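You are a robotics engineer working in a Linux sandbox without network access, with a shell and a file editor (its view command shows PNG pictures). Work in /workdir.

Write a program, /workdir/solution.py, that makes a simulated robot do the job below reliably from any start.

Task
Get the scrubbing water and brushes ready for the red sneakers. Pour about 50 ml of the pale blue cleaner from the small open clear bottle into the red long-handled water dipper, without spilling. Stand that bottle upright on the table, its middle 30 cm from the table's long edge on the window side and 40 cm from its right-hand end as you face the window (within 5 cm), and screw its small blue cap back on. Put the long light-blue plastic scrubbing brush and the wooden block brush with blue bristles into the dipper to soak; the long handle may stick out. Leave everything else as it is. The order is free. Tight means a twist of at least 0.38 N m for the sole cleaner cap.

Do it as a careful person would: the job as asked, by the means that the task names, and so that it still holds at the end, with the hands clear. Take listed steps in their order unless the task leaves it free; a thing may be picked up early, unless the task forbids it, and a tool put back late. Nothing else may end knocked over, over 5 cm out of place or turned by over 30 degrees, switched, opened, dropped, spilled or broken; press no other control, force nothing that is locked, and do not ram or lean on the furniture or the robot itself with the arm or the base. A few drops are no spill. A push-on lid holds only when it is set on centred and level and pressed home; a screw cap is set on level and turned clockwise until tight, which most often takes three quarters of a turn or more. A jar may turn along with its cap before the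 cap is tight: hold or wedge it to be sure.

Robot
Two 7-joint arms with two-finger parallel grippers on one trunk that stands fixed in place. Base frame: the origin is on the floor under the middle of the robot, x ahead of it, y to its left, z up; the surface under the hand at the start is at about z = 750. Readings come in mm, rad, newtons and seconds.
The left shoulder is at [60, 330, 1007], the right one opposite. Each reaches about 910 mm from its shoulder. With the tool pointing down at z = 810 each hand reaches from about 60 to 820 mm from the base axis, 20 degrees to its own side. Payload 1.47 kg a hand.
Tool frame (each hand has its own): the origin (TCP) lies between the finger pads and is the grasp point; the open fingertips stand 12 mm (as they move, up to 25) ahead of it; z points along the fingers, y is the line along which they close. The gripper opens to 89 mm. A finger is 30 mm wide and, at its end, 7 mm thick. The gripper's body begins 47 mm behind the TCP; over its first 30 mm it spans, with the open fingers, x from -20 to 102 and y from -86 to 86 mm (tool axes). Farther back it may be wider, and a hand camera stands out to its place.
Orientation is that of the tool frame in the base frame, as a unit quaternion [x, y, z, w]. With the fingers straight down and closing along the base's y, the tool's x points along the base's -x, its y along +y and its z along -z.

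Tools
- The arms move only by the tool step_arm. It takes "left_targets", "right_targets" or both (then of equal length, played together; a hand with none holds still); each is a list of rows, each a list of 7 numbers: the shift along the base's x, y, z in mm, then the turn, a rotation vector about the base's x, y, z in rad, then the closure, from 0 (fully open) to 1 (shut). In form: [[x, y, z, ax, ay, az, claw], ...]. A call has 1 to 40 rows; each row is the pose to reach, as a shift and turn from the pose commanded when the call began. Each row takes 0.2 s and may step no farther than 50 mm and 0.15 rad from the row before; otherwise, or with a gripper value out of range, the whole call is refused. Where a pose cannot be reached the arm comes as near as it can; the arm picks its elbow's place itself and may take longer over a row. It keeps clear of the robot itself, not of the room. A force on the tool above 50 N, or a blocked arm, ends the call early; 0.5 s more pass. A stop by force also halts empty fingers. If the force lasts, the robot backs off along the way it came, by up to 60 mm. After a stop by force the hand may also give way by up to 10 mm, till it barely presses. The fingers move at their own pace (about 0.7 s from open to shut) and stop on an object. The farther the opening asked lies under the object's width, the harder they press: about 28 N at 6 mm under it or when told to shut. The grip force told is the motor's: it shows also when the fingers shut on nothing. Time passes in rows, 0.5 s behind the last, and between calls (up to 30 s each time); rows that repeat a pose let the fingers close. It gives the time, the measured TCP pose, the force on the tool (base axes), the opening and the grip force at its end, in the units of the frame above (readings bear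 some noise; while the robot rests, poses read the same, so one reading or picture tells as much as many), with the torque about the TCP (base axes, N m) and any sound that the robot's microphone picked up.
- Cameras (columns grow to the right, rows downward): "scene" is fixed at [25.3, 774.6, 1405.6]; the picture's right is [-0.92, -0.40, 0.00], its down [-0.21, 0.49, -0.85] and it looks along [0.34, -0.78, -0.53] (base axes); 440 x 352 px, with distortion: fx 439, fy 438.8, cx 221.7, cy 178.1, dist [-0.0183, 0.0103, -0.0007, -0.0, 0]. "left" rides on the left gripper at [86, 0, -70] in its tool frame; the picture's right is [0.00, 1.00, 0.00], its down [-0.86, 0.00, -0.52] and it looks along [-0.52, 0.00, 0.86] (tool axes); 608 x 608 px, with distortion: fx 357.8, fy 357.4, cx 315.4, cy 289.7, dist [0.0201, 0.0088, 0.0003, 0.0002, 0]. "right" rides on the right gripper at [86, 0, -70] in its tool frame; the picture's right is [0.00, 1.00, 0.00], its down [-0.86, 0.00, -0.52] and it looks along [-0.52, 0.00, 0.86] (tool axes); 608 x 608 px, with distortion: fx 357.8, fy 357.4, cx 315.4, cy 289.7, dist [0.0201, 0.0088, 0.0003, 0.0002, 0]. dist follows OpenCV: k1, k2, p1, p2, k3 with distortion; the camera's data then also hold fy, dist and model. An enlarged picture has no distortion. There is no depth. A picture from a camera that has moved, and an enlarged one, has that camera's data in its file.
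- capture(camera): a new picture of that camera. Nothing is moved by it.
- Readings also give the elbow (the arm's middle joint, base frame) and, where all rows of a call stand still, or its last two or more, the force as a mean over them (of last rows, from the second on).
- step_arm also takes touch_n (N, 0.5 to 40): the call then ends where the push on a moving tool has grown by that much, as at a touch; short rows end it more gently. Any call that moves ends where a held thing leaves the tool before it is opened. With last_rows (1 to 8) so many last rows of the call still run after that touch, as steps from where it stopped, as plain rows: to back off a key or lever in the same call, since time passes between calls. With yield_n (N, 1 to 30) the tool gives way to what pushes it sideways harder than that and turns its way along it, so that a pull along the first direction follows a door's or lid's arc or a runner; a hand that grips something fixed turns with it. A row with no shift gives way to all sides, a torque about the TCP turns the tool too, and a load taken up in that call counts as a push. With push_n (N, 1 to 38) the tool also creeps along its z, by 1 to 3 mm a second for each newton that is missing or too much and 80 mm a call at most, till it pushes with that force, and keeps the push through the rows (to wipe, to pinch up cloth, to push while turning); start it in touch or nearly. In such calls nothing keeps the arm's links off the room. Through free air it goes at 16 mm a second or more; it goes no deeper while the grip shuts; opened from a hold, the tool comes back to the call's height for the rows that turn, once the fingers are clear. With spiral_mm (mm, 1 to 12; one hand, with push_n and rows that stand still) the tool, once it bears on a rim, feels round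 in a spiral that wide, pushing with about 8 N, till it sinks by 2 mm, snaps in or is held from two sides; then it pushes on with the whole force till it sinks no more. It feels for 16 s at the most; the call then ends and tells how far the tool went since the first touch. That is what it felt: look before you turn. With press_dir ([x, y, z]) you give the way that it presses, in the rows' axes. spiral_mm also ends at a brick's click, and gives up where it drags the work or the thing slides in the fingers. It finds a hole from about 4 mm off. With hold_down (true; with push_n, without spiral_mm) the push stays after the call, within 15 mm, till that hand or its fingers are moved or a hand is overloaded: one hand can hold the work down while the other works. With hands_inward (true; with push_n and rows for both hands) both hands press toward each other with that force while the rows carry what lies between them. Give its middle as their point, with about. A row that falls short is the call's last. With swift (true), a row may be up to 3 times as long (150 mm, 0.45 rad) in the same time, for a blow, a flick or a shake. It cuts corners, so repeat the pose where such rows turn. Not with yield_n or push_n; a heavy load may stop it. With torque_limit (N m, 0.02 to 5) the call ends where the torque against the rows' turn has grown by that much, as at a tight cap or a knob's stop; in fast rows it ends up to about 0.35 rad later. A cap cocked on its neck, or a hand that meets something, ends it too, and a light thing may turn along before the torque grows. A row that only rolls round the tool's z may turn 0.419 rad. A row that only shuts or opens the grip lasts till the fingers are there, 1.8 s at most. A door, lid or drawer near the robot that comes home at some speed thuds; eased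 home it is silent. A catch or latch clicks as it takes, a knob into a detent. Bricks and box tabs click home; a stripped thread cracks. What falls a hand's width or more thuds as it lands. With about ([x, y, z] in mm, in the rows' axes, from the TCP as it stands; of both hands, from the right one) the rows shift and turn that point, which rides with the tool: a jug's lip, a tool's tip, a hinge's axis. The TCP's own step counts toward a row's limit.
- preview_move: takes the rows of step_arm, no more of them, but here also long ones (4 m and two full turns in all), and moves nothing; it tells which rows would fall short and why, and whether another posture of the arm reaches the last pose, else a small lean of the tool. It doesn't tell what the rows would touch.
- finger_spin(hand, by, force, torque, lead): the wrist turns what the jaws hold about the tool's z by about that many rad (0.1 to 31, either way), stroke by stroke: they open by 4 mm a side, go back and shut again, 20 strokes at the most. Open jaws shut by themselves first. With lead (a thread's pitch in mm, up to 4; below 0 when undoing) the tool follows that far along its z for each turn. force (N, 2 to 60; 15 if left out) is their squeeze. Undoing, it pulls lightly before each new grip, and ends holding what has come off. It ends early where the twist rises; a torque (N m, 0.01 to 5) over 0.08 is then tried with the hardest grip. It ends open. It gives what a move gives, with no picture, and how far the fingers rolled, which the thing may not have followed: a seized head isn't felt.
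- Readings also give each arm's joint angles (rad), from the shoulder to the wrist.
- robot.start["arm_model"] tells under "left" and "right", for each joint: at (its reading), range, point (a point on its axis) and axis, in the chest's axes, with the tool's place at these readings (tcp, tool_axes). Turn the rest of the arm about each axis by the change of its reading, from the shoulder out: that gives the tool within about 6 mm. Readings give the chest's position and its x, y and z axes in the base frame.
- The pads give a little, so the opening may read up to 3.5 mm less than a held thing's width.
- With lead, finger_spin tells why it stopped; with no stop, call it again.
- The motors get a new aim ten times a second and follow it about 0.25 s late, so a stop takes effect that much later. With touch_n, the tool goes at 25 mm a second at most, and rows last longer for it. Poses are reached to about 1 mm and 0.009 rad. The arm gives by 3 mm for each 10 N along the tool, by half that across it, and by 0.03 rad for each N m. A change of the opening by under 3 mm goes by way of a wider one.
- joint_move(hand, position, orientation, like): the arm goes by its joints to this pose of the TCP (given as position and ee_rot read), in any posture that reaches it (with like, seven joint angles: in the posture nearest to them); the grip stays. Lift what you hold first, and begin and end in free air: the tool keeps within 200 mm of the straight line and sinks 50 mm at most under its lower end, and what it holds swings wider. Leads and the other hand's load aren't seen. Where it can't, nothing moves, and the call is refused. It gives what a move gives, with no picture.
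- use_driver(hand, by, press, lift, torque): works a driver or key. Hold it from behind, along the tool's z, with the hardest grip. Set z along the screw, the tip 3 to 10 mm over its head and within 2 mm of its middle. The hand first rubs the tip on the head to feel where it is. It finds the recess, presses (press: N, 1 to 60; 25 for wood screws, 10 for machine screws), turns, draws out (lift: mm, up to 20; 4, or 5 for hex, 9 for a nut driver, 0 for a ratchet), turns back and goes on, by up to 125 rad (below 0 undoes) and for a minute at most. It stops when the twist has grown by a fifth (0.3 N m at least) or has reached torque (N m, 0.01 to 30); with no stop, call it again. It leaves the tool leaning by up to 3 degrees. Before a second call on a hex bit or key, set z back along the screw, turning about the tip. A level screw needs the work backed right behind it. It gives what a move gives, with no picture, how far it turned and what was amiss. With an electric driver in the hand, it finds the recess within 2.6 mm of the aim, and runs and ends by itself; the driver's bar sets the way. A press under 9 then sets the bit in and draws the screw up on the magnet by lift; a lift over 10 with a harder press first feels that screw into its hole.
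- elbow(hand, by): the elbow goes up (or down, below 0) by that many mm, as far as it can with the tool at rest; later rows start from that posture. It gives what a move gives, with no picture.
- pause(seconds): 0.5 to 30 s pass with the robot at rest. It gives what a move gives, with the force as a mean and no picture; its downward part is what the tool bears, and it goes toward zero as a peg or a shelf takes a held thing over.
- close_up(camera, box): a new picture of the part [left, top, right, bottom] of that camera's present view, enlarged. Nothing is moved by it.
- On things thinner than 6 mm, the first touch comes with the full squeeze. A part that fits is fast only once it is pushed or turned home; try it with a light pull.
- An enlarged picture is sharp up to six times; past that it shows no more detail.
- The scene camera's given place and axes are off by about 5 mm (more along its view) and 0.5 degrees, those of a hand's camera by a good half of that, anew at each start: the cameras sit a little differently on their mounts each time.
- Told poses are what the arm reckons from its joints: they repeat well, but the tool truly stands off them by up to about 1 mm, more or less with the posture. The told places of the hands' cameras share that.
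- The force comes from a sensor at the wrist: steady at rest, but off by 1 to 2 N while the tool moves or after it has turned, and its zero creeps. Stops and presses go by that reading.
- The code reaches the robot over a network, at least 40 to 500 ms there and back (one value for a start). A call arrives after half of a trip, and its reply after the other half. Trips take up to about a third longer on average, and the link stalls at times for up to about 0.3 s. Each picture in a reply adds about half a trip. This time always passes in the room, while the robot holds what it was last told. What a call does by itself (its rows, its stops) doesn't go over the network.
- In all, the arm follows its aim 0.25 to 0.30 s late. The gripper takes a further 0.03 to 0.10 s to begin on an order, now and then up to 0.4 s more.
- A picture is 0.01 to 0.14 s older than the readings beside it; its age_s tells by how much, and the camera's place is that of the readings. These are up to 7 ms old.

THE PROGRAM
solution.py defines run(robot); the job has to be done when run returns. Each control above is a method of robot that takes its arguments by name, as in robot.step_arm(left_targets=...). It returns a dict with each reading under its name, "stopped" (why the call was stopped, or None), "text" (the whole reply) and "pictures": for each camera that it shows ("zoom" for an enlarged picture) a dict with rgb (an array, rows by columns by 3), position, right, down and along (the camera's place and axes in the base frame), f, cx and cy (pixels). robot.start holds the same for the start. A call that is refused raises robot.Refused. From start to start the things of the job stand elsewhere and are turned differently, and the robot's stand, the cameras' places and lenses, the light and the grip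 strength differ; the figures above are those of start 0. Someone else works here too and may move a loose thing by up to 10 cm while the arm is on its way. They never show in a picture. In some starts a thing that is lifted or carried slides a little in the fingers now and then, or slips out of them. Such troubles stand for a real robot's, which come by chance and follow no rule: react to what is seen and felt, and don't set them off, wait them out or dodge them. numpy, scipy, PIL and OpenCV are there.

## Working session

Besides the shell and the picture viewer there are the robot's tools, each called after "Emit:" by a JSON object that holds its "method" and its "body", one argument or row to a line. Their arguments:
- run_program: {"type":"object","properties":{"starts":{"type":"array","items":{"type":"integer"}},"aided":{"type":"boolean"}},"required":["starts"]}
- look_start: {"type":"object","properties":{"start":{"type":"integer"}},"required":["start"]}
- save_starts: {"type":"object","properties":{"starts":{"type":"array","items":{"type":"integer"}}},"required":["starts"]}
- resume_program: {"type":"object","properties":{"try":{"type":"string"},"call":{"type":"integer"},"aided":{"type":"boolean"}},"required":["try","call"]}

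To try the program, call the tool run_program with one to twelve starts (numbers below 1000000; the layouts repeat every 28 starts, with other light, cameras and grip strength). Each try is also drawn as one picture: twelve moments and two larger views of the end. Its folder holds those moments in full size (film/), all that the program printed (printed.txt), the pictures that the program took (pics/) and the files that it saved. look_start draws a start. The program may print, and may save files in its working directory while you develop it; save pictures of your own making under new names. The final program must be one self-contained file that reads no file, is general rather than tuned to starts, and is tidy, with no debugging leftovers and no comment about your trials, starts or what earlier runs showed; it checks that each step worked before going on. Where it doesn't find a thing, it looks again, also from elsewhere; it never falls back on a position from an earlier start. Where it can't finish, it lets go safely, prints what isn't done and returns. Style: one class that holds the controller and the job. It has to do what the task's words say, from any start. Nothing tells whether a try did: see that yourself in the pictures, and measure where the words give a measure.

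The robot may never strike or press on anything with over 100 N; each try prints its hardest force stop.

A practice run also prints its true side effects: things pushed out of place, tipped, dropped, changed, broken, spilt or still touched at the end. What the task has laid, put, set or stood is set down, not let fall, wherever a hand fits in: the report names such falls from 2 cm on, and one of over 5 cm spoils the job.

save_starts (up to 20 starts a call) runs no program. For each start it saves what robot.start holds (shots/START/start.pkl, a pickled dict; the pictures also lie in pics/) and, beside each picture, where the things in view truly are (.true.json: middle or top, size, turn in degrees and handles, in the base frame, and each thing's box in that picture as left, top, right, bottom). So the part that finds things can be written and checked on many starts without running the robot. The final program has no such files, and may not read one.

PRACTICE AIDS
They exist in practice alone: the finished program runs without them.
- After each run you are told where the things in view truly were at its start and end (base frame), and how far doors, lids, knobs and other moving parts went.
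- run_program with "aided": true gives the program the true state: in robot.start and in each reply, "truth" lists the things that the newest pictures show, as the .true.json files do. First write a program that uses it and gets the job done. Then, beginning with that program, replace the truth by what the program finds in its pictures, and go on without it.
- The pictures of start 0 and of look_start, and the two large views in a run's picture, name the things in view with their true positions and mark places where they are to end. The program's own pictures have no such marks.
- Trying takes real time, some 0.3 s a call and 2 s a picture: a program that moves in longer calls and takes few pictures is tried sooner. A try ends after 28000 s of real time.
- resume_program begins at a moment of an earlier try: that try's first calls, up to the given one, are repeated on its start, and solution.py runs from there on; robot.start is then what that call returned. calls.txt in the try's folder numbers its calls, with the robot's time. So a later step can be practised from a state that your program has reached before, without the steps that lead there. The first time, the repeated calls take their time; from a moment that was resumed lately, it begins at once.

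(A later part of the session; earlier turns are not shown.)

```bash
cd /workdir/dev; cat src_029/c_vision.py
```

```text
# ---------------------------------------------------------------- pictures

def true_colours(rgb):
    """Takes out the colour cast, going by the grey table and fingers, and mends overexposed whites and blues."""
    dim = rgb[(rgb.min(2) > 25) & (rgb.max(2) < 170)][::5]
    cast = np.ones(3, np.float32)
    for evenness in (0.55, 0.8, 0.85):
        grey = dim[(dim / cast).min(1) > evenness * (dim / cast).max(1)]
        if len(grey) > 200:
            cast = np.median(grey / grey.mean(1, keepdims=True), axis=0)
    balanced = rgb / cast
    balanced = np.where(rgb > 250, balanced.max(2, keepdims=True), balanced)
    red, green, blue = np.moveaxis(balanced, 2, 0)
    return np.dstack([red, green, np.where(rgb[..., 2] > 240, np.maximum(blue, green + 0.7 * (green - red)), blue)])


def prepare(raw):
    """Adds to a picture its camera matrices and its true colours."""
    picture = {**raw, "expected": {}}
    picture["position"] = np.array(raw["position"], float)
    picture["axes"] = np.array([raw["right"], raw["down"], raw["along"]], float)
    picture["matrix"] = np.array([[raw["f"], 0, raw["cx"]], [0, raw.get("fy", raw["f"]), raw["cy"]], [0, 0, 1]], float)
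    picture["dist"] = np.array(raw.get("dist", np.zeros(5)), float)
    picture["colour"] = true_colours(cv2.GaussianBlur(np.asarray(raw["rgb"], np.float32), (0, 0), 0.8) + 1)
    picture["hsv"] = cv2.split(cv2.cvtColor(picture["colour"], cv2.COLOR_RGB2HSV))
    return picture


def project(picture, points):
    """The pixels at which base-frame points show."""
    local = (points - picture["position"]) @ picture["axes"].T
    x, y = np.moveaxis(local[..., :2] / np.maximum(local[..., 2:], 1.0), -1, 0)
    k1, k2, p1, p2, k3 = picture["dist"]
    r2 = np.minimum(x * x + y * y, 2.5)
    radial = 1 + r2 * (k1 + r2 * (k2 + r2 * k3))
    bent = np.stack([x * radial + 2 * p1 * x * y + p2 * (r2 + 2 * x * x),
                     y * radial + 2 * p2 * x * y + p1 * (r2 + 2 * y * y)], -1)
    return bent * np.diag(picture["matrix"])[:2] + picture["matrix"][:2, 2]


def on_plane(picture, pixels, height):
    """Where the pixels' rays meet the level plane at that height above the table."""
    flat = cv2.undistortPoints(np.asarray(pixels, float).reshape(-1, 1, 2), picture["matrix"], picture["dist"])[:, 0]
    rays = np.column_stack([flat, np.ones(len(flat))]) @ picture["axes"]
    reach = (TABLE + height - picture["position"][2]) / np.minimum(rays[:, 2], -1e-3)
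    return picture["position"] + rays * reach[:, None]


def sample(image, pixels):
    """The image's values at the pixels; NaN outside it."""
    return ndimage.map_coordinates(image, [pixels[..., 1], pixels[..., 0]], output=float, order=1, cval=np.nan)


def pixels_per_mm(picture, point):
    return picture["f"] / max((point - picture["position"]) @ picture["axes"][2], 30.0)


def coloured(picture, hue, saturation, darkest):
    """The mask of pixels within a range of hue and one of saturation."""
    h, s, v = picture["hsv"]
    return ((h - hue[0]) % 360 <= hue[1] - hue[0]) & (s >= saturation[0]) & (s <= saturation[1]) & (v >= darkest)


def white(picture):
    """The mask of colourless pixels that are far brighter than the table."""
    _, saturation, value = picture["hsv"]
    return (saturation < 0.2) & (value > min(2.2 * np.median(value[saturation < 0.2]), 240))


def paleness(picture):
    return np.log(picture["colour"][..., 2] + 15)


def blueness(picture):
    return np.log((picture["colour"][..., 2] + 15) / (picture["colour"][..., 0] + 15))


def blue_excess(picture):
    return np.maximum(picture["colour"][..., 2] - picture["colour"][..., 0], 0) / 100


def red_excess(picture):
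    return np.maximum(picture["colour"][..., 0] - picture["colour"][..., 1], 0) / 150


def patches(picture, mask, height, closing):
    """The outlines of the mask's patches, the largest first, as points on a level plane."""
    kernel = cv2.getStructuringElement(cv2.MORPH_ELLIPSE, (closing, closing))
    mask = cv2.morphologyEx(mask.astype(np.uint8), cv2.MORPH_OPEN, np.ones((2, 2), np.uint8))
    mask = cv2.morphologyEx(mask, cv2.MORPH_CLOSE, kernel)
    contours = sorted(cv2.findContours(mask, cv2.RETR_EXTERNAL, cv2.CHAIN_APPROX_NONE)[0], key=cv2.contourArea)
    return [on_plane(picture, c[:, 0], height) for c in contours[::-1] if cv2.contourArea(c) > 60]


def bounding_box(points):
    """The middle, length, width and azimuth of the smallest rectangle round level points."""
    middle, (a, b), angle = cv2.minAreaRect(points[:, :2].astype(np.float32))
    return on_table(middle), max(a, b), min(a, b), angle if a >= b else angle + 90


def outline(picture, points):
    """Which of a body's points make its outline in the picture, and the outward directions there."""
    pixels = project(picture, points)
    offset = pixels - pixels.mean(0)
    spread, axes = np.linalg.eigh(np.cov(offset.T))
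    even = offset @ axes / np.sqrt(spread) @ axes.T
    sector = ((np.arctan2(even[:, 1], even[:, 0]) / (2 * np.pi) + 0.5) * 72).astype(int) % 72
    order = np.lexsort((np.hypot(*even.T), sector))
    chosen = order[np.append(np.diff(sector[order]) > 0, True)]
    tangent = np.roll(pixels[chosen], -1, 0) - np.roll(pixels[chosen], 1, 0)
    return chosen, tangent[:, ::-1] * [1, -1] / (np.linalg.norm(tangent, axis=1, keepdims=True) + 1e-9)


def edge_steps(picture, image, points, outward, gap):
    """By how much the image falls across an outline, squashed to between -1 and 1."""
    pixels = project(picture, points)
    step = sample(image, pixels - outward * gap) - sample(image, pixels + outward * gap)
    return np.tanh(np.nan_to_num(step) / 0.4)


def fit_outline(picture, image, surface, place, guess):
    """Adjusts the values with which place(values, surface) puts a body's outline on the image's edges.

    Gives the values and the share of the outline along which an edge shows.
    """
    values = np.array(guess, float)
    for gap, stride in ((4.0, 3.0), (1.5, 1.0)):
        chosen, outward = outline(picture, place(values, surface))
        values = optimize.minimize(
            lambda trial: -edge_steps(picture, image, place(trial, surface[chosen]), outward, gap).mean(),
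            values, method="Nelder-Mead",
            options={"initial_simplex": np.vstack([values, values + stride * np.eye(len(values))]),
                     "xatol": 0.03, "fatol": 1e-4}).x
    steps = edge_steps(picture, image, place(values, surface[chosen]), outward, 2.0)
    return values, float((steps > 0.25).mean())


def fit_standing(picture, image, profile, guess, span, slack=0.0):
    """Finds a round thing that stands within span of the guess, and how well its outline shows.

    The camera's height is uncertain, so the foot may show up to slack above or below the table.
    """
    def foot(values):
        return on_table(values) + UP * slack * np.tanh(values[2] / 7)

    surface = turned_surface(profile)
    steps = np.linspace(-span, span, 21)
    feet = on_table(guess) + np.array([(x, y, 0) for x in steps for y in steps])
    chosen, outward = outline(picture, surface + on_table(guess))
    gap = max(2.0, span / 10 * pixels_per_mm(picture, on_table(guess)))
    best = feet[edge_steps(picture, image, feet[:, None] + surface[chosen], outward, gap).mean(1).argmax()]
    values, share = fit_outline(picture, image, surface, lambda trial, points: points + foot(trial), best * [1, 1, 0])
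    return {"at": on_table(values), "foot": foot(values), "share": share}


def best_of(finds, least):
    return max((find for find in finds if find["share"] >= least), key=lambda find: find["share"], default=None)


def agreed(finds):
    """The best find, at the mean place of those that agree with it."""
    best = best_of(finds, -np.inf)
    return {**best, "at": np.mean([find["at"] for find in finds if apart(find["at"], best["at"]) < 20], axis=0)}


def share_inside(picture, mask, points):
    """The share of the points that show inside the mask."""
    return float(np.mean(sample(mask.astype(np.float32), project(picture, points)) > 0.5))


def ring(middle, radius):
    return middle + radius * np.array([heading(azimuth) for azimuth in range(0, 360, 5)])


def see_cap(picture):
    """Finds the cap, and tells whether its dark hollow is up."""
    mask = coloured(picture, *COLOUR["cap"])
    finds = []
    for patch in patches(picture, mask, 10, 3):
        middle, length, width, _ = bounding_box(patch)
        if width > 20 and length < 55:
            find = fit_standing(picture, blue_excess(picture), CAP, middle, 10)
            inner, rim = (ring(find["at"] + UP * CAP[-1][1], radius) for radius in (10, 13.5))
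            if share_inside(picture, blueness(picture) > 0.25, inner) > 0.7:
                shade = sample(paleness(picture), project(picture, rim)) - sample(paleness(picture), project(picture, inner))
                finds.append({**find, "hollow": np.nanmedian(shade) > 0.15})
    return best_of(finds, 0.75)


def see_bottle(picture):
    """Finds the bottle by its outline, where the cleaner's colour shows or where the bottle is expected."""
    mask = coloured(picture, *COLOUR["bottle"])
    finds = []
    for patch in patches(picture, mask, 40, 5)[:8]:
        middle, length, width, _ = bounding_box(patch)
        if 12 < width < 70 and 25 < length < 260:
            find = fit_standing(picture, paleness(picture), BOTTLE, middle, 35, slack=7)
            if share_inside(picture, mask, ring(find["at"] + UP * 25, 12)) > 0.25:
                finds.append(find)
    if "bottle" in picture["expected"]:
        finds.append(fit_standing(picture, paleness(picture), BOTTLE, picture["expected"]["bottle"], 15, slack=7))
    return best_of(finds, 0.68)


def see_dipper(picture):
    """Finds the dipper's bowl at either end of a red patch, or where it is expected."""
    mask = coloured(picture, *COLOUR["dipper"])
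    guesses = [picture["expected"]["dipper"]] if "dipper" in picture["expected"] else []
    for patch in patches(picture, mask, BOWL[-1][1], 7)[:3]:
        middle, length, width, azimuth = bounding_box(patch)
        if width > 40 and 120 < length < 450:
            guesses += [middle + heading(azimuth) * end * max(length / 2 - BOWL[-1][0], 0) for end in (-1, 1)]
    finds = [fit_standing(picture, red_excess(picture), BOWL, guess, 60, slack=7) for guess in guesses]
    return best_of((find for find in finds if share_inside(picture, mask, ring(find["at"] + UP * 110, 76)) > 0.38), 0.42)


def see_long_brush(picture):
    """The long brush's middle, and the azimuth from its handle to its head with the white bristles."""
    blue = coloured(picture, *COLOUR["long brush"])
    closing = int(7 * picture["f"] / (picture["position"][2] - TABLE)) | 1
    finds = []
    for patch in patches(picture, blue, 14, closing) + patches(picture, blue | white(picture), 14, closing):
        middle, length, width, azimuth = bounding_box(patch)
        if 205 < length < 275 and 22 < width < 75:
            along, across = (patch - middle) @ heading(azimuth), (patch - middle) @ heading(azimuth + 90)
            if np.ptp(across[along > 65]) < np.ptp(across[along < -65]):
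                along = -along
            parts = [abs(along - station) < 15 for station in (-70, 10, 85)]
            misfit = abs(np.array([length, *(np.ptp(across[part]) for part in parts)]) - [238, 20, 16, 46]).sum()
            tail, neck, _ = (patch[part].mean(0) for part in parts)
            misfit += 25 * share_inside(picture, blueness(picture) < 0.03, np.linspace(tail, neck, 30))
            azimuth = azimuth_of(neck - tail)
            along = (patch - neck) @ heading(azimuth)
            finds.append({"at": on_table(neck + heading(azimuth) * (along.min() + along.max()) / 2),
                          "azimuth": azimuth, "share": 1 - misfit / 100})
    return best_of(finds, 0.55)


def see_tufts(picture, middle, azimuth):
    """How far to the left of a block's middle its evenly spaced blue tufts show; None if they do not."""
    along, across = np.arange(-44.0, 45), np.arange(-36.0, 37, 2)
    points = middle + UP * 28 + across[:, None, None] * heading(azimuth + 90) + along[:, None] * heading(azimuth)
    rows = np.nan_to_num(sample(blueness(picture), project(picture, points))) * np.hanning(len(along))
    ripple = abs(np.fft.rfft(rows)[:, 7:10]).max(1) * 4 / len(along)
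    return np.average(across, weights=ripple > ripple.max() / 2) if np.percentile(ripple, 80) > 0.028 else None


def see_block_brush(picture):
    """The middle and azimuth of the wooden block with the blue tufts, which may lie on its side."""
    closing = int(9 * picture["f"] / (picture["position"][2] - TABLE)) | 1
    finds = []
    for patch in patches(picture, coloured(picture, *COLOUR["block brush"]), 14, closing):
        middle, length, width, azimuth = bounding_box(patch)
        if 92 < length < 135 and 12 < width < 52:
            tufts = see_tufts(picture, middle, azimuth)
            if tufts and abs(tufts) > 15:
                middle = middle + heading(azimuth + 90) * 12 * np.sign(tufts)
            if tufts is not None or apart(middle, picture["expected"].get("block brush", UP)) < 15:
                finds.append({"at": middle, "azimuth": azimuth, "share": 1 - (abs(length - 112) + abs(width - 35)) / 60})
    return best_of(finds, 0.3)


SEE = {"bottle": see_bottle, "cap": see_cap, "dipper": see_dipper,
       "long brush": see_long_brush, "block brush": see_block_brush}


def shows_capped(picture, foot):
    return share_inside(picture, coloured(picture, *COLOUR["cap"]), ring(foot + UP * (CAP_SEAT + 11), 12)) > 0.6


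def see_soaking(picture, name, dipper):
    """Where a brush shows in the dipper, seen from above; or None. The long one crosses the rim just once."""
    radius, height = BOWL[-1]
    mask = coloured(picture, *COLOUR[name]) | (white(picture) & (name == "long brush"))
    for rim, water in zip(patches(picture, mask, height, 5), patches(picture, mask, WATER + 10, 5)):
        distance = np.linalg.norm((rim - dipper)[:, :2], axis=1)
        inside, crossing = water[distance < radius], rim[abs(distance - radius + 6) < 3]
        if len(inside) > 20 and (name != "long brush" or len(crossing) > 2 and bounding_box(crossing)[1] < 45):
            middle, length, width, azimuth = bounding_box(inside)
            if length > 35 and width > 8 and apart(middle, dipper) < 70:
                return {"at": middle, "azimuth": azimuth}
    return None


def see_level(picture, foot):
    """The height of the liquid in the standing bottle, from the bright disc of its surface."""
    heights = np.arange(8.0, BOTTLE[1][1], 0.25)
    discs = np.array([ring(foot + UP * height, BOTTLE[0][0] - BOTTLE_WALL) for height in heights])
    pixels = project(picture, discs)
    tangent = np.roll(pixels, 1, 1) - np.roll(pixels, -1, 1)
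    outward = tangent[..., ::-1] * [1, -1] / np.linalg.norm(tangent, axis=-1, keepdims=True)
    steps = edge_steps(picture, 3 * paleness(picture) + blue_excess(picture), discs, outward, 2.0)
    liquid = (blueness(picture) > 0.08) | (picture["hsv"][2] > 245)
    score = np.where(sample(liquid.astype(float), pixels - 3 * outward) > 0.5, steps, 0).mean(1)
    return float(heights[score.argmax()]) if score.max() > 0.2 else None


def slid(pose, height, slide):
    """A thing's foot and axes after a slide: a shift along its own axes and swings about its x and y."""
    foot, axes = pose
    swung = axes @ Rotation.from_rotvec(np.radians([slide[3], slide[4], 0])).as_matrix()
    return foot + axes @ (slide[:3] + UP * height / 2) - swung[:, 2] * height / 2, swung


def see_slide(picture, name, pose, guess):
    """How far the held bottle or cap shows off a pose, and how well its outline shows."""
    def place(slide, points):
        foot, axes = slid(pose, SIZE[name][2], slide)
        return foot + points @ axes.T

    if name == "bottle":
        surface, reach, image = turned_surface(BOTTLE), 60, paleness(picture)
    else:
        surface, reach, image = turned_surface(CAP), 12, np.maximum(picture["colour"] @ [-1.3, 0, 1], 0)
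        image /= 2 * np.percentile(sample(image, project(picture, place(guess, surface))), 70) + 10
    near = fit_outline(picture, image, surface, place, guess)
    fits = [near]
    if near[1] < 0.85:
        trials = []
        for z in range(-reach, 13, 4):
            chosen, outward = outline(picture, place(guess + [0, 0, z, 0, 0], surface))
            for x, swing in itertools.product(range(-12, 13, 3), range(-16, 17, 4)):
                trial = guess + [x, 0, z, 0, swing]
                trials.append((-edge_steps(picture, image, place(trial, surface[chosen]), outward, 7).mean(), trial))
        trials.sort(key=lambda trial: trial[0])
        fits += [fit_outline(picture, image, surface, place, trial) for _, trial in trials[:3]]
    return max(fits, key=lambda fit: fit[1] + 0.1 * (fit is near))


def bare_table(picture):
    """An image that is 1 on the plain grey table top, NaN on the hand's own parts and 0 elsewhere."""
    _, saturation, value = picture["hsv"]
    own = np.zeros(value.shape, np.uint8)
    own[int(0.88 * len(own)):] = 1
    for sphere in picture["hand"]:
        if (sphere[:3] - picture["position"]) @ picture["axes"][2] > 30:
            radius = (sphere[3] + 6) * pixels_per_mm(picture, sphere[:3])
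            cv2.circle(own, project(picture, sphere[:3]).astype(int), int(radius), 1, -1)
    shade = np.log(cv2.GaussianBlur(value, (0, 0), 1.0) + 10)
    smooth = cv2.morphologyEx(shade, cv2.MORPH_GRADIENT, np.ones((5, 5), np.uint8)) < 0.15
    plain = smooth & (cv2.blur(saturation, (5, 5)) < 0.25) & (own == 0)
    plain &= value > 0.55 * np.median(value[plain])
    plain = cv2.morphologyEx(plain.astype(np.uint8), cv2.MORPH_OPEN, np.ones((15, 15), np.uint8))
    _, labels, stats, _ = cv2.connectedComponentsWithStats(plain, connectivity=4)
    bare = np.zeros(value.shape, np.float32)
    typical = np.median(value[plain > 0])
    for label in 1 + np.flatnonzero(stats[1:, cv2.CC_STAT_AREA] > 4000):
        region = labels == label
        if region.sum() > 20000 or (np.median(value[region]) < 1.2 * typical and np.median(saturation[region]) < 0.13):
            bare[region] = 1
    return np.where(own > 0, np.nan, cv2.dilate(bare, np.ones((5, 5), np.uint8)))


def see_table_corner(pictures):
    """The table's far right corner and the azimuth across the table; None unless both edges show."""
    top = np.stack(np.meshgrid(np.arange(200.0, 1300, 4), np.arange(-1000.0, 500, 4), [TABLE], indexing="ij"), -1)[:, :, 0]
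    views = np.array([sample(picture["bare"], project(picture, top)) for picture in pictures])
    bare = (views > 0.5).any(0)
    beyond = (views < 0.5).any(0) & ~bare

    def edge(azimuth, axis, step):
        """How many border points lie on the best line across the azimuth, and how far out it is."""
        out = top[bare & np.roll(beyond, -step, axis)] @ heading(azimuth)
        near = abs(out[:, None] - out) < 5
        best = near[near.sum(1).argmax()] if len(out) else []
        return np.sum(best), (out[best].mean() if len(out) else 0.0), azimuth

    count, far, azimuth = max(edge(azimuth, 0, 1) for azimuth in np.arange(-20, 20.1, 0.5))
    end_count, end, _ = edge(azimuth - 90, 1, -1)
    if min(count, end_count) < 40:
        return None
    return on_table(heading(azimuth) * far + heading(azimuth - 90) * end), azimuth


def carve_clutter(pictures, corner, azimuth):
    """The cells of the grid where something may be, since the table does not show through them.

    Clear things can pass for table, so two pictures that show something colourless outvote one that does not.
    """
    pixels = [project(picture, GRID) for picture in pictures]
    views = np.array([sample(picture["bare"], where) for picture, where in zip(pictures, pixels)])
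    grey = np.array([sample(coloured(picture, (0, 360), (0, 0.25), 55).astype(float), where) > 0.5
                     for picture, where in zip(pictures, pixels)])
    closed = ~(views > 0.5).any(0)
    clear = (((views < 0.5) & grey).sum(0) >= 2) & ((views > 0.5).sum(0) < 2)
    standing = np.cumprod(closed | clear, axis=2).astype(bool)
    jutting = ndimage.binary_opening(closed & ((views < 0.5).sum(0) >= 3), np.ones((2, 2, 2)))
    across, along = ((GRID[:, :, 0] - corner) @ heading(azimuth + turn) for turn in (180, 90))
    regions = ndimage.label(~closed[:, :, 0])[0]
    width = across[regions == 1 + np.bincount(regions.ravel())[1:].argmax()].max()
    return (standing | jutting) & ((abs(across - width / 2) < width / 2 - 25) & (along > 25))[..., None]
```

```bash
cd /workdir/dev; sed -n 1,420p src_029/d_job.py
```

```text
# ---------------------------------------------------------------- the robot and its job

class Job:
    """Controls both arms and does the job. A step that goes amiss raises RuntimeError and is tried anew."""

    def __init__(self, robot):
        self.robot = robot
        self.state = robot.start
        self.arms = {hand: read_arm(robot.start, hand) for hand in LOOKOUTS}
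        self.closure = {hand: 0.0 for hand in LOOKOUTS}
        self.load = {hand: None for hand in LOOKOUTS}
        self.cramped = {hand: False for hand in LOOKOUTS}
        self.things = {}
        self.clutter = np.zeros(GRID.shape[:3], bool)
        self.corner = None
        self.goal = None
        self.full_volume = None
        self.cap_rest = None
        self.cap_turn = 0.0

    # ------------------------------------------------------------ moving

    def pose(self, hand):
        return np.array(self.state[f"{hand}_position"], float), Rotation.from_quat(self.state[f"{hand}_ee_rot"]).as_matrix()

    def nearer_hand(self, point):
        return min(self.arms, key=lambda hand: apart(self.arms[hand]["links"][0], point))

    @staticmethod
    def other(hand):
        return "left" if hand == "right" else "right"

    def rows(self, hand, poses):
        position, axes = self.pose(hand)
        return [[*map(float, p - position), *map(float, Rotation.from_matrix(a @ axes.T).as_rotvec()), self.closure[hand]]
                for p, a in poses]

    def one_call(self, hand, poses):
        """As many of the first poses as the rows of one call can tell."""
        return list(itertools.takewhile(lambda pose: angle_between(self.pose(hand)[1], pose[1]) < 170, poses[:40]))

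    def step(self, hand, rows, **options):
        """Runs rows and tells whether a touch or twist that was asked for ended them."""
        self.state = self.robot.step_arm(**{f"{hand}_targets": rows}, **options)
        stopped, load = self.state["stopped"], self.load[hand]
        if load and self.state[f"{hand}_width"] < load["width"] / 2:
            self.load[hand] = None
            self.things.pop(load["name"], None)
            raise RuntimeError(f"the {load['name']} slipped out of the {hand} hand")
        if stopped and "asked" not in stopped:
            raise RuntimeError(stopped)
        return bool(stopped)

    def move(self, hand, *poses, stride=45.0, turn=7.5, **options):
        """Goes straight from pose to pose, by at most that stride and turn in a row; tells of a touch.

        On a cramped route the hand feels its way, and any touch that was not asked for is a mishap.
        """
        if self.cramped[hand] and not options:
            if self.move(hand, *poses, stride=stride, turn=turn, touch_n=8):
                raise RuntimeError(f"the {hand} hand met something on its way")
            return False
        way, start = [], self.pose(hand)
        for end in poses:
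            count = int(max(np.linalg.norm(end[0] - start[0]) / stride, angle_between(start[1], end[1]) / turn)) + 1
            way += zip(*between(start, end, np.arange(1, count + 1) / count))
            start = end
        while way:
            part = self.one_call(hand, way)
            way = way[len(part):]
            if self.step(hand, self.rows(hand, part), **options):
                return True
            position, axes = self.pose(hand)
            if np.linalg.norm(position - part[-1][0]) > 8 or angle_between(axes, part[-1][1]) > 4:
                raise RuntimeError(f"the {hand} hand fell short of its aim")
        return False

    def grip(self, hand, opening):
        self.closure[hand] = float(1 - opening / FULL_OPENING)
        self.step(hand, self.rows(hand, [self.pose(hand)]))

    def take(self, hand, name, widths, pose):
        """Shuts the fingers on a thing that has that foot and those axes, and notes how it sits in the hand."""
        self.grip(hand, 0)
        width = self.state[f"{hand}_width"]
        if not widths[0] < width < widths[1]:
            self.grip(hand, min(max(width, widths[1]) + 12, FULL_OPENING))
            raise RuntimeError(f"the grip on the {name} is {width:.0f} mm wide")
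        position, axes = self.pose(hand)
        seat = axes.T @ (pose[0] - position), axes.T @ pose[1]
        self.load[hand] = {"name": name, "width": width, "rest": (position, axes), "first seat": seat, "seat": seat}

    def let_go(self, hand, opening):
        self.load[hand] = None
        self.grip(hand, opening)

    def held_pose(self, hand, seat="seat"):
        """The foot and axes of what the hand holds."""
        (position, axes), (foot, thing_axes) = self.pose(hand), self.load[hand][seat]
        return position + axes @ foot, axes @ thing_axes

    @staticmethod
    def tool_for(seat, foot, axes):
        """The tool pose that gives a thing which sits so in the hand that foot and those axes."""
        tool = axes @ seat[1].T
        return foot - tool @ seat[0], tool

    def reach_down(self, hand, grasp):
        """Lowers the open fingers round a thing, feeling for what may be in their way."""
        self.move(hand, raised(grasp, 45), stride=25)
        if self.move(hand, grasp, stride=5, touch_n=10) and self.pose(hand)[0][2] > grasp[0][2] + 3:
            raise RuntimeError(f"the {hand} hand met something on its way down")

    def set_down(self, hand, pose):
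        """Lowers the load toward a pose at which it should stand, until it is felt to."""
        for _ in range(3):
            if not self.move(hand, raised(pose, -12), stride=3, touch_n=3):
                raise RuntimeError(f"the {self.load[hand]['name']} met nothing to stand on")
            if self.pose(hand)[0][2] < pose[0][2] + 3:
                break

    def rise(self, hand):
        if self.pose(hand)[0][2] < TABLE + HIGH - 25:
            self.move(hand, at_height(self.pose(hand), HIGH))

    def clear_hand(self, hand):
        """Puts what the hand holds back where it last rested, lets go and rises."""
        load = self.load[hand]
        if load and np.linalg.norm(self.pose(hand)[0] - load["rest"][0]) > 10:
            self.rise(hand)
            self.move(hand, at_height(load["rest"], HIGH), raised(load["rest"], 80), stride=30, turn=6)
            self.set_down(hand, load["rest"])
        if load:
            self.let_go(hand, load["width"] * 1.6)
        position, axes = self.pose(hand)
        if axes[2, 2] > -0.6 and "bottle" in self.things and apart(position, self.things["bottle"]["at"]) < 50:
            self.move(hand, backed_off((position, axes), 110), stride=20)
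        self.rise(hand)
        self.grip(hand, FULL_OPENING)

    def room(self, without):
        """How far each cell of the grid is from the clutter and from the job's things but one."""
        solid = self.clutter.copy()
        for name, thing in self.things.items():
            if name != without:
                solid |= footprint(name, thing, 0) & (GRID[..., 2] < TABLE + SIZE[name][2])
        return (ndimage.distance_transform_edt(~np.pad(solid, ((0, 0), (0, 0), (0, 9)))) - 0.3) * CELL

    def in_reach(self, hand, poses):
        rows = self.rows(hand, self.one_call(hand, poses))
        return not rows or "every row is in reach" in self.robot.preview_move(**{f"{hand}_targets": rows})["text"]

    def choose(self, hand, options, route, opening, without=None):
        """Picks from options, which map to their costs, the one whose route(*option) suits the arm best.

        The hand ends at that route's first pose: straight if it holds something, else by its joints.
        """
        arm, keys, loaded = self.arms[hand], list(options), self.load[hand] is not None
        routes = [[self.pose(hand)] * loaded + route(*key) for key in keys]
        present = np.array([self.state[f"{hand}_joint angles"]])
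        seeds = [present if loaded else seed_postures(arm, poses[0][0]) for poses in routes]
        costs, postures = rate_routes(arm, routes, seeds, opening, self.room(without))
        costs += list(options.values())
        for index in np.argsort(costs)[:8]:
            poses = routes[index]
            if not loaded:
                self.rise(hand)
                try:
                    self.state = self.robot.joint_move(hand=hand, position=poses[0][0].tolist(), like=postures[index].tolist(),
                                                       orientation=Rotation.from_matrix(poses[0][1]).as_quat().tolist())
                except self.robot.Refused:
                    continue
                if self.state["stopped"]:
                    raise RuntimeError(self.state["stopped"])
            if self.in_reach(hand, poses[1:]):
                self.cramped[hand] = costs[index] > 30
                if loaded:
                    self.move(hand, poses[1], stride=30, turn=6)
                return keys[index]
        raise RuntimeError(f"the {hand} arm finds no way to its work")

    def go_to(self, hand, place, azimuth, pitch):
        """Brings the hand high over a place."""
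        def route(swing):
            return [(on_table(place) + UP * 400, frame(azimuth + swing, pitch))]

        position, axes = self.pose(hand)
        if np.linalg.norm(position - route(0)[0][0]) > 10 or angle_between(axes, route(0)[0][1]) > 25:
            self.choose(hand, {(0,): 0, (-20,): 5, (20,): 5}, route, FULL_OPENING)

    def rest(self, hand):
        self.go_to(hand, *LOOKOUTS[hand][-1])

    # ------------------------------------------------------------ looking

    def look(self, hand):
        """The hand camera's picture, prepared, with where the hand's own parts are and the things were last."""
        position, axes = self.pose(hand)
        spheres = hand_spheres(self.state[f"{hand}_width"])
        spheres[:, :3] = position + spheres[:, :3] @ axes.T
        return {**prepare(self.robot.capture(camera=hand)["pictures"][hand]), "hand": spheres,
                "expected": {name: thing["at"] for name, thing in self.things.items()}}

    def survey(self, wanted):
        """Finds the things, the clutter and the bottle's place, from more lookouts while any is missing."""
        pictures, sightings = [], {name: [] for name in SEE}
        for lookouts in (LOOKOUTS, SPARE_LOOKOUTS):
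            for hand, places in lookouts.items():
                self.rest(self.other(hand))
                for place, azimuth, pitch in places:
                    self.go_to(hand, place, azimuth, pitch)
                    picture = self.look(hand)
                    pictures.append({**picture, "bare": bare_table(picture)})
                    for name, see in SEE.items():
                        thing = see(picture)
                        if thing:
                            sightings[name].append({**thing, "share": thing["share"] - apart(thing["at"], place) / 400})
                self.rest(hand)
            self.corner = self.corner or see_table_corner(pictures)
            if self.corner and all(sightings[name] for name in wanted):
                break
        if not self.corner:
            raise RuntimeError("the table's edges are not to be seen")
        corner, azimuth = self.corner
        self.goal = corner - heading(azimuth) * FROM_WINDOW_EDGE + heading(azimuth + 90) * FROM_RIGHT_END
        self.things = {name: agreed(seen) for name, seen in sightings.items() if seen}
        self.clutter = carve_clutter(pictures, corner, azimuth)
        for name, thing in self.things.items():
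            self.clutter &= ~footprint(name, thing, 18)

    def where(self, name):
        if name not in self.things:
            raise RuntimeError(f"the {name} is not to be seen")
        return self.things[name]

    def still_there(self, name, picture):
        """Notes where the picture shows a thing, and tells whether that is where it was thought to be."""
        before, now = self.where(name), SEE[name](picture)
        if now is None:
            raise RuntimeError(f"the {name} is not where it was")
        if name == "block brush":
            now["azimuth"] = before["azimuth"] + (now["azimuth"] - before["azimuth"] + 90) % 180 - 90
        self.things[name] = now
        swing = (now.get("azimuth", 0) - before.get("azimuth", 0) + 180) % 360 - 180
        return apart(before["at"], now["at"]) < 20 and abs(swing) < 20

    def approach(self, hand, name, options, route, opening):
        """Follows the best route to its third pose, looking at the thing on the way; plans anew if it has moved.

        Gives the option taken and the last picture.
        """
        for _ in range(4):
            option = self.choose(hand, options, route, opening, without=name)
            self.closure[hand] = float(1 - opening / FULL_OPENING)
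            for stop in (1, 2):
                self.move(hand, route(*option)[stop])
                picture = self.look(hand)
                if not self.still_there(name, picture):
                    break
            else:
                return option, picture
        raise RuntimeError(f"the {name} does not stay in one place")

    def watch(self, hand, name):
        """Takes a picture of a thing from above and from the hand's own side, out of the other arm's way."""
        azimuth = -70 if hand == "left" else 70
        self.go_to(hand, self.where(name)["at"] - heading(azimuth) * 210, azimuth, pitch=50)
        return self.look(hand)

    def check_seat(self, hand):
        """Looks at the held bottle or cap, notes how it has slid since it was first looked at, and tells how far."""
        load = self.load[hand]
        slide, share = see_slide(self.look(hand), load["name"], self.held_pose(hand, "first seat"),
                                 load.get("slide", np.zeros(5)))
        if share < 0.45:
            raise RuntimeError(f"the {load['name']} does not sit well in the fingers")
        load["slide"] = slide
        change = (slide - load.setdefault("first slide", slide)) * [1, 0, 1, 0, 1]
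        change[abs(change) < np.repeat(LEAST_SLIDE[load["name"]], (3, 2))] = 0
        load["seat"] = slid(load["first seat"], SIZE[load["name"]][2], change)
        return np.linalg.norm(change)

    # ------------------------------------------------------------ the cleaner

    @staticmethod
    def pouring_pose(dipper, azimuth, tilt):
        """The bottle's foot and axes when it is tilted along an azimuth with its lip over the dipper."""
        axes = turned(UP, azimuth) @ turned([0, 1, 0], tilt)
        lip = (dipper - heading(azimuth) * np.interp(tilt, [0, 70], [60, 35])
               + UP * np.interp(tilt, [0, 50, 70, 85], [CARRY + BOTTLE[-1][1], 205, 170, 155]))
        return lip - axes @ [BOTTLE[-1][0], 0, BOTTLE[-1][1]], axes

    def side_options(self, hand, place, best):
        """Azimuths for a grip from the side, and their costs: the wrist needs some angle off the arm's own line."""
        outward = azimuth_of(place - self.arms[hand]["links"][0])
        return {(outward + side * swing,): abs(swing - best) / 6 for side in (-1, 1) for swing in range(best - 8, 90, 8)}

    def side_route(self, azimuth):
        """The way from above to a grip on the middle of the standing bottle's body."""
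        grasp = self.where("bottle")["at"] + UP * BOTTLE[1][1] / 2, frame(azimuth, 20)
        near = backed_off(grasp, 100)
        return [at_height(near, HIGH), at_height(near, 160), near, grasp]

    def measure(self, picture):
        level = see_level(picture, self.where("bottle")["foot"])
        if level is None:
            raise RuntimeError("the cleaner's level does not show")
        return bottle_volume(level)

    def lift_bottle(self, hand, azimuth):
        grasp = self.side_route(azimuth)[-1]
        self.move(hand, grasp, stride=20)
        self.take(hand, "bottle", (39, 48), (on_table(self.pose(hand)[0]), turned(UP, azimuth)))
        self.check_seat(hand)
        self.move(hand, raised(grasp, CARRY), stride=12)

    def pour(self, hand, keep):
        """Tilts the held bottle over the dipper until it keeps that many millilitres.

        Tells whether it did: a bottle that has slid far in the fingers needs a new grip first.
        """
        def tilted(azimuth, tilt):
            return self.tool_for(self.load[hand]["seat"], *self.pouring_pose(self.where("dipper")["at"], azimuth, tilt))

        def route(azimuth):
            return [tilted(azimuth, tilt) for tilt in (0, 25, 50, 70, final + 4, 50, 0)]

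        final, present = tilt_to_keep(keep), azimuth_of(self.pose(hand)[1][:, 2])
        dry = tilt_to_keep(self.full_volume) - 14
        options = {(present + swing,): abs(swing) / 100 for swing in range(-90, 91, 10)}
        for _ in range(4):
            if self.check_seat(hand) > 15:
                return False
            azimuth, = self.choose(hand, options, route, SIZE["bottle"][1], without="bottle")
            if self.check_seat(hand) > 15:
                return False
            if self.still_there("dipper", self.look(self.other(hand))):
                self.move(hand, *(tilted(azimuth, tilt) for tilt in np.linspace(0, dry, 14)))
                self.check_seat(hand)
                if self.still_there("dipper", self.look(self.other(hand))):
                    break
                self.move(hand, raised(self.pose(hand), 60))
        else:
            raise RuntimeError("the dipper does not stay in one place")
        self.move(hand, *(tilted(azimuth, tilt) for tilt in np.linspace(dry, final - 4, 13)))
        with contextlib.suppress(RuntimeError):
            self.check_seat(hand)
        tilts = [*np.linspace(final - 3, final, 4), *[final] * 18, *np.linspace(final - 3, 0, 15)]
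        self.move(hand, *(tilted(azimuth, tilt) for tilt in tilts))
        return True

    def stand_bottle(self, hand):
        """Stands the held bottle at its place and backs off; gives the hand's azimuth and a picture of the bottle."""
        def standing(azimuth):
            return self.tool_for(self.load[hand]["seat"], self.goal, turned(UP, azimuth))

        def route(azimuth):
            away = backed_off(standing(azimuth), 100)
            return [raised(standing(azimuth), CARRY), standing(azimuth), away, at_height(away, HIGH)]

        azimuth, = self.choose(hand, self.side_options(hand, self.goal, 32), route, BOTTLE_OPENING, without="bottle")
        self.check_seat(hand)
        self.move(hand, raised(standing(azimuth), 60), stride=30)
        self.check_seat(hand)
        self.set_down(hand, standing(azimuth))
        self.check_seat(hand)
        foot = self.held_pose(hand)[0]
        if foot[2] > TABLE + 9:
            raise RuntimeError("something lies at the bottle's place")
        self.things["bottle"] = {"at": on_table(foot)}
        self.let_go(hand, BOTTLE_OPENING)
        self.move(hand, self.side_route(azimuth)[2], stride=25)
        picture = self.look(hand)
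        if not self.still_there("bottle", picture):
            raise RuntimeError("the bottle is not where it was stood")
        return azimuth, picture

    def pour_cleaner(self):
        """Pours the dose and stands the bottle at its place; reads the level there and adds what is missing."""
        def route(azimuth, swing):
            way = self.side_route(azimuth)
            seat = way[-1][1].T @ (self.where("bottle")["at"] - way[-1][0]), way[-1][1].T @ turned(UP, azimuth)
            pouring = [self.pouring_pose(self.where("dipper")["at"], azimuth + swing, tilt) for tilt in (0, 50, 92)]
            return way + [raised(way[-1], CARRY)] + [self.tool_for(seat, *pose) for pose in pouring]

        hand = self.nearer_hand(self.goal)
        self.still_there("dipper", self.watch(self.other(hand), "dipper"))
        options = {(azimuth, swing): cost + abs(swing) / 100 for swing in (-50, -25, 0, 25, 50)
                   for (azimuth,), cost in self.side_options(hand, self.where("bottle")["at"], 32).items()}
        (azimuth, _), picture = self.approach(hand, "bottle", options, route, BOTTLE_OPENING)
        self.full_volume = self.full_volume or self.measure(picture)
        keep = self.full_volume - DOSE_ML
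        for _ in range(7):
            poured = self.full_volume - self.measure(picture)
            if poured > DOSE_ML - 5:
                print(f"Poured about {poured:.0f} ml of the cleaner.")
                return
            self.lift_bottle(hand, azimuth)
            if self.pour(hand, keep):
                keep -= 4
            azimuth, picture = self.stand_bottle(hand)
        raise RuntimeError("too little cleaner comes out")

    def place_bottle(self):
        """Checks that the bottle stands at its place, and takes it there if it does not."""
        hand = self.nearer_hand(self.goal)
        self.still_there("bottle", self.watch(hand, "bottle"))
        place = self.where("bottle")["at"]
        if apart(place, self.goal) > 22:
            options = self.side_options(hand, place, 32)
            (azimuth,), _ = self.approach(hand, "bottle", options, self.side_route, BOTTLE_OPENING)
            self.lift_bottle(hand, azimuth)
            self.stand_bottle(hand)
            self.rise(hand)

    # ------------------------------------------------------------ the cap

    def over_bottle(self, azimuth):
        return self.where("bottle")["at"] + UP * (CAP_SEAT + 75), frame(azimuth, 90)
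```

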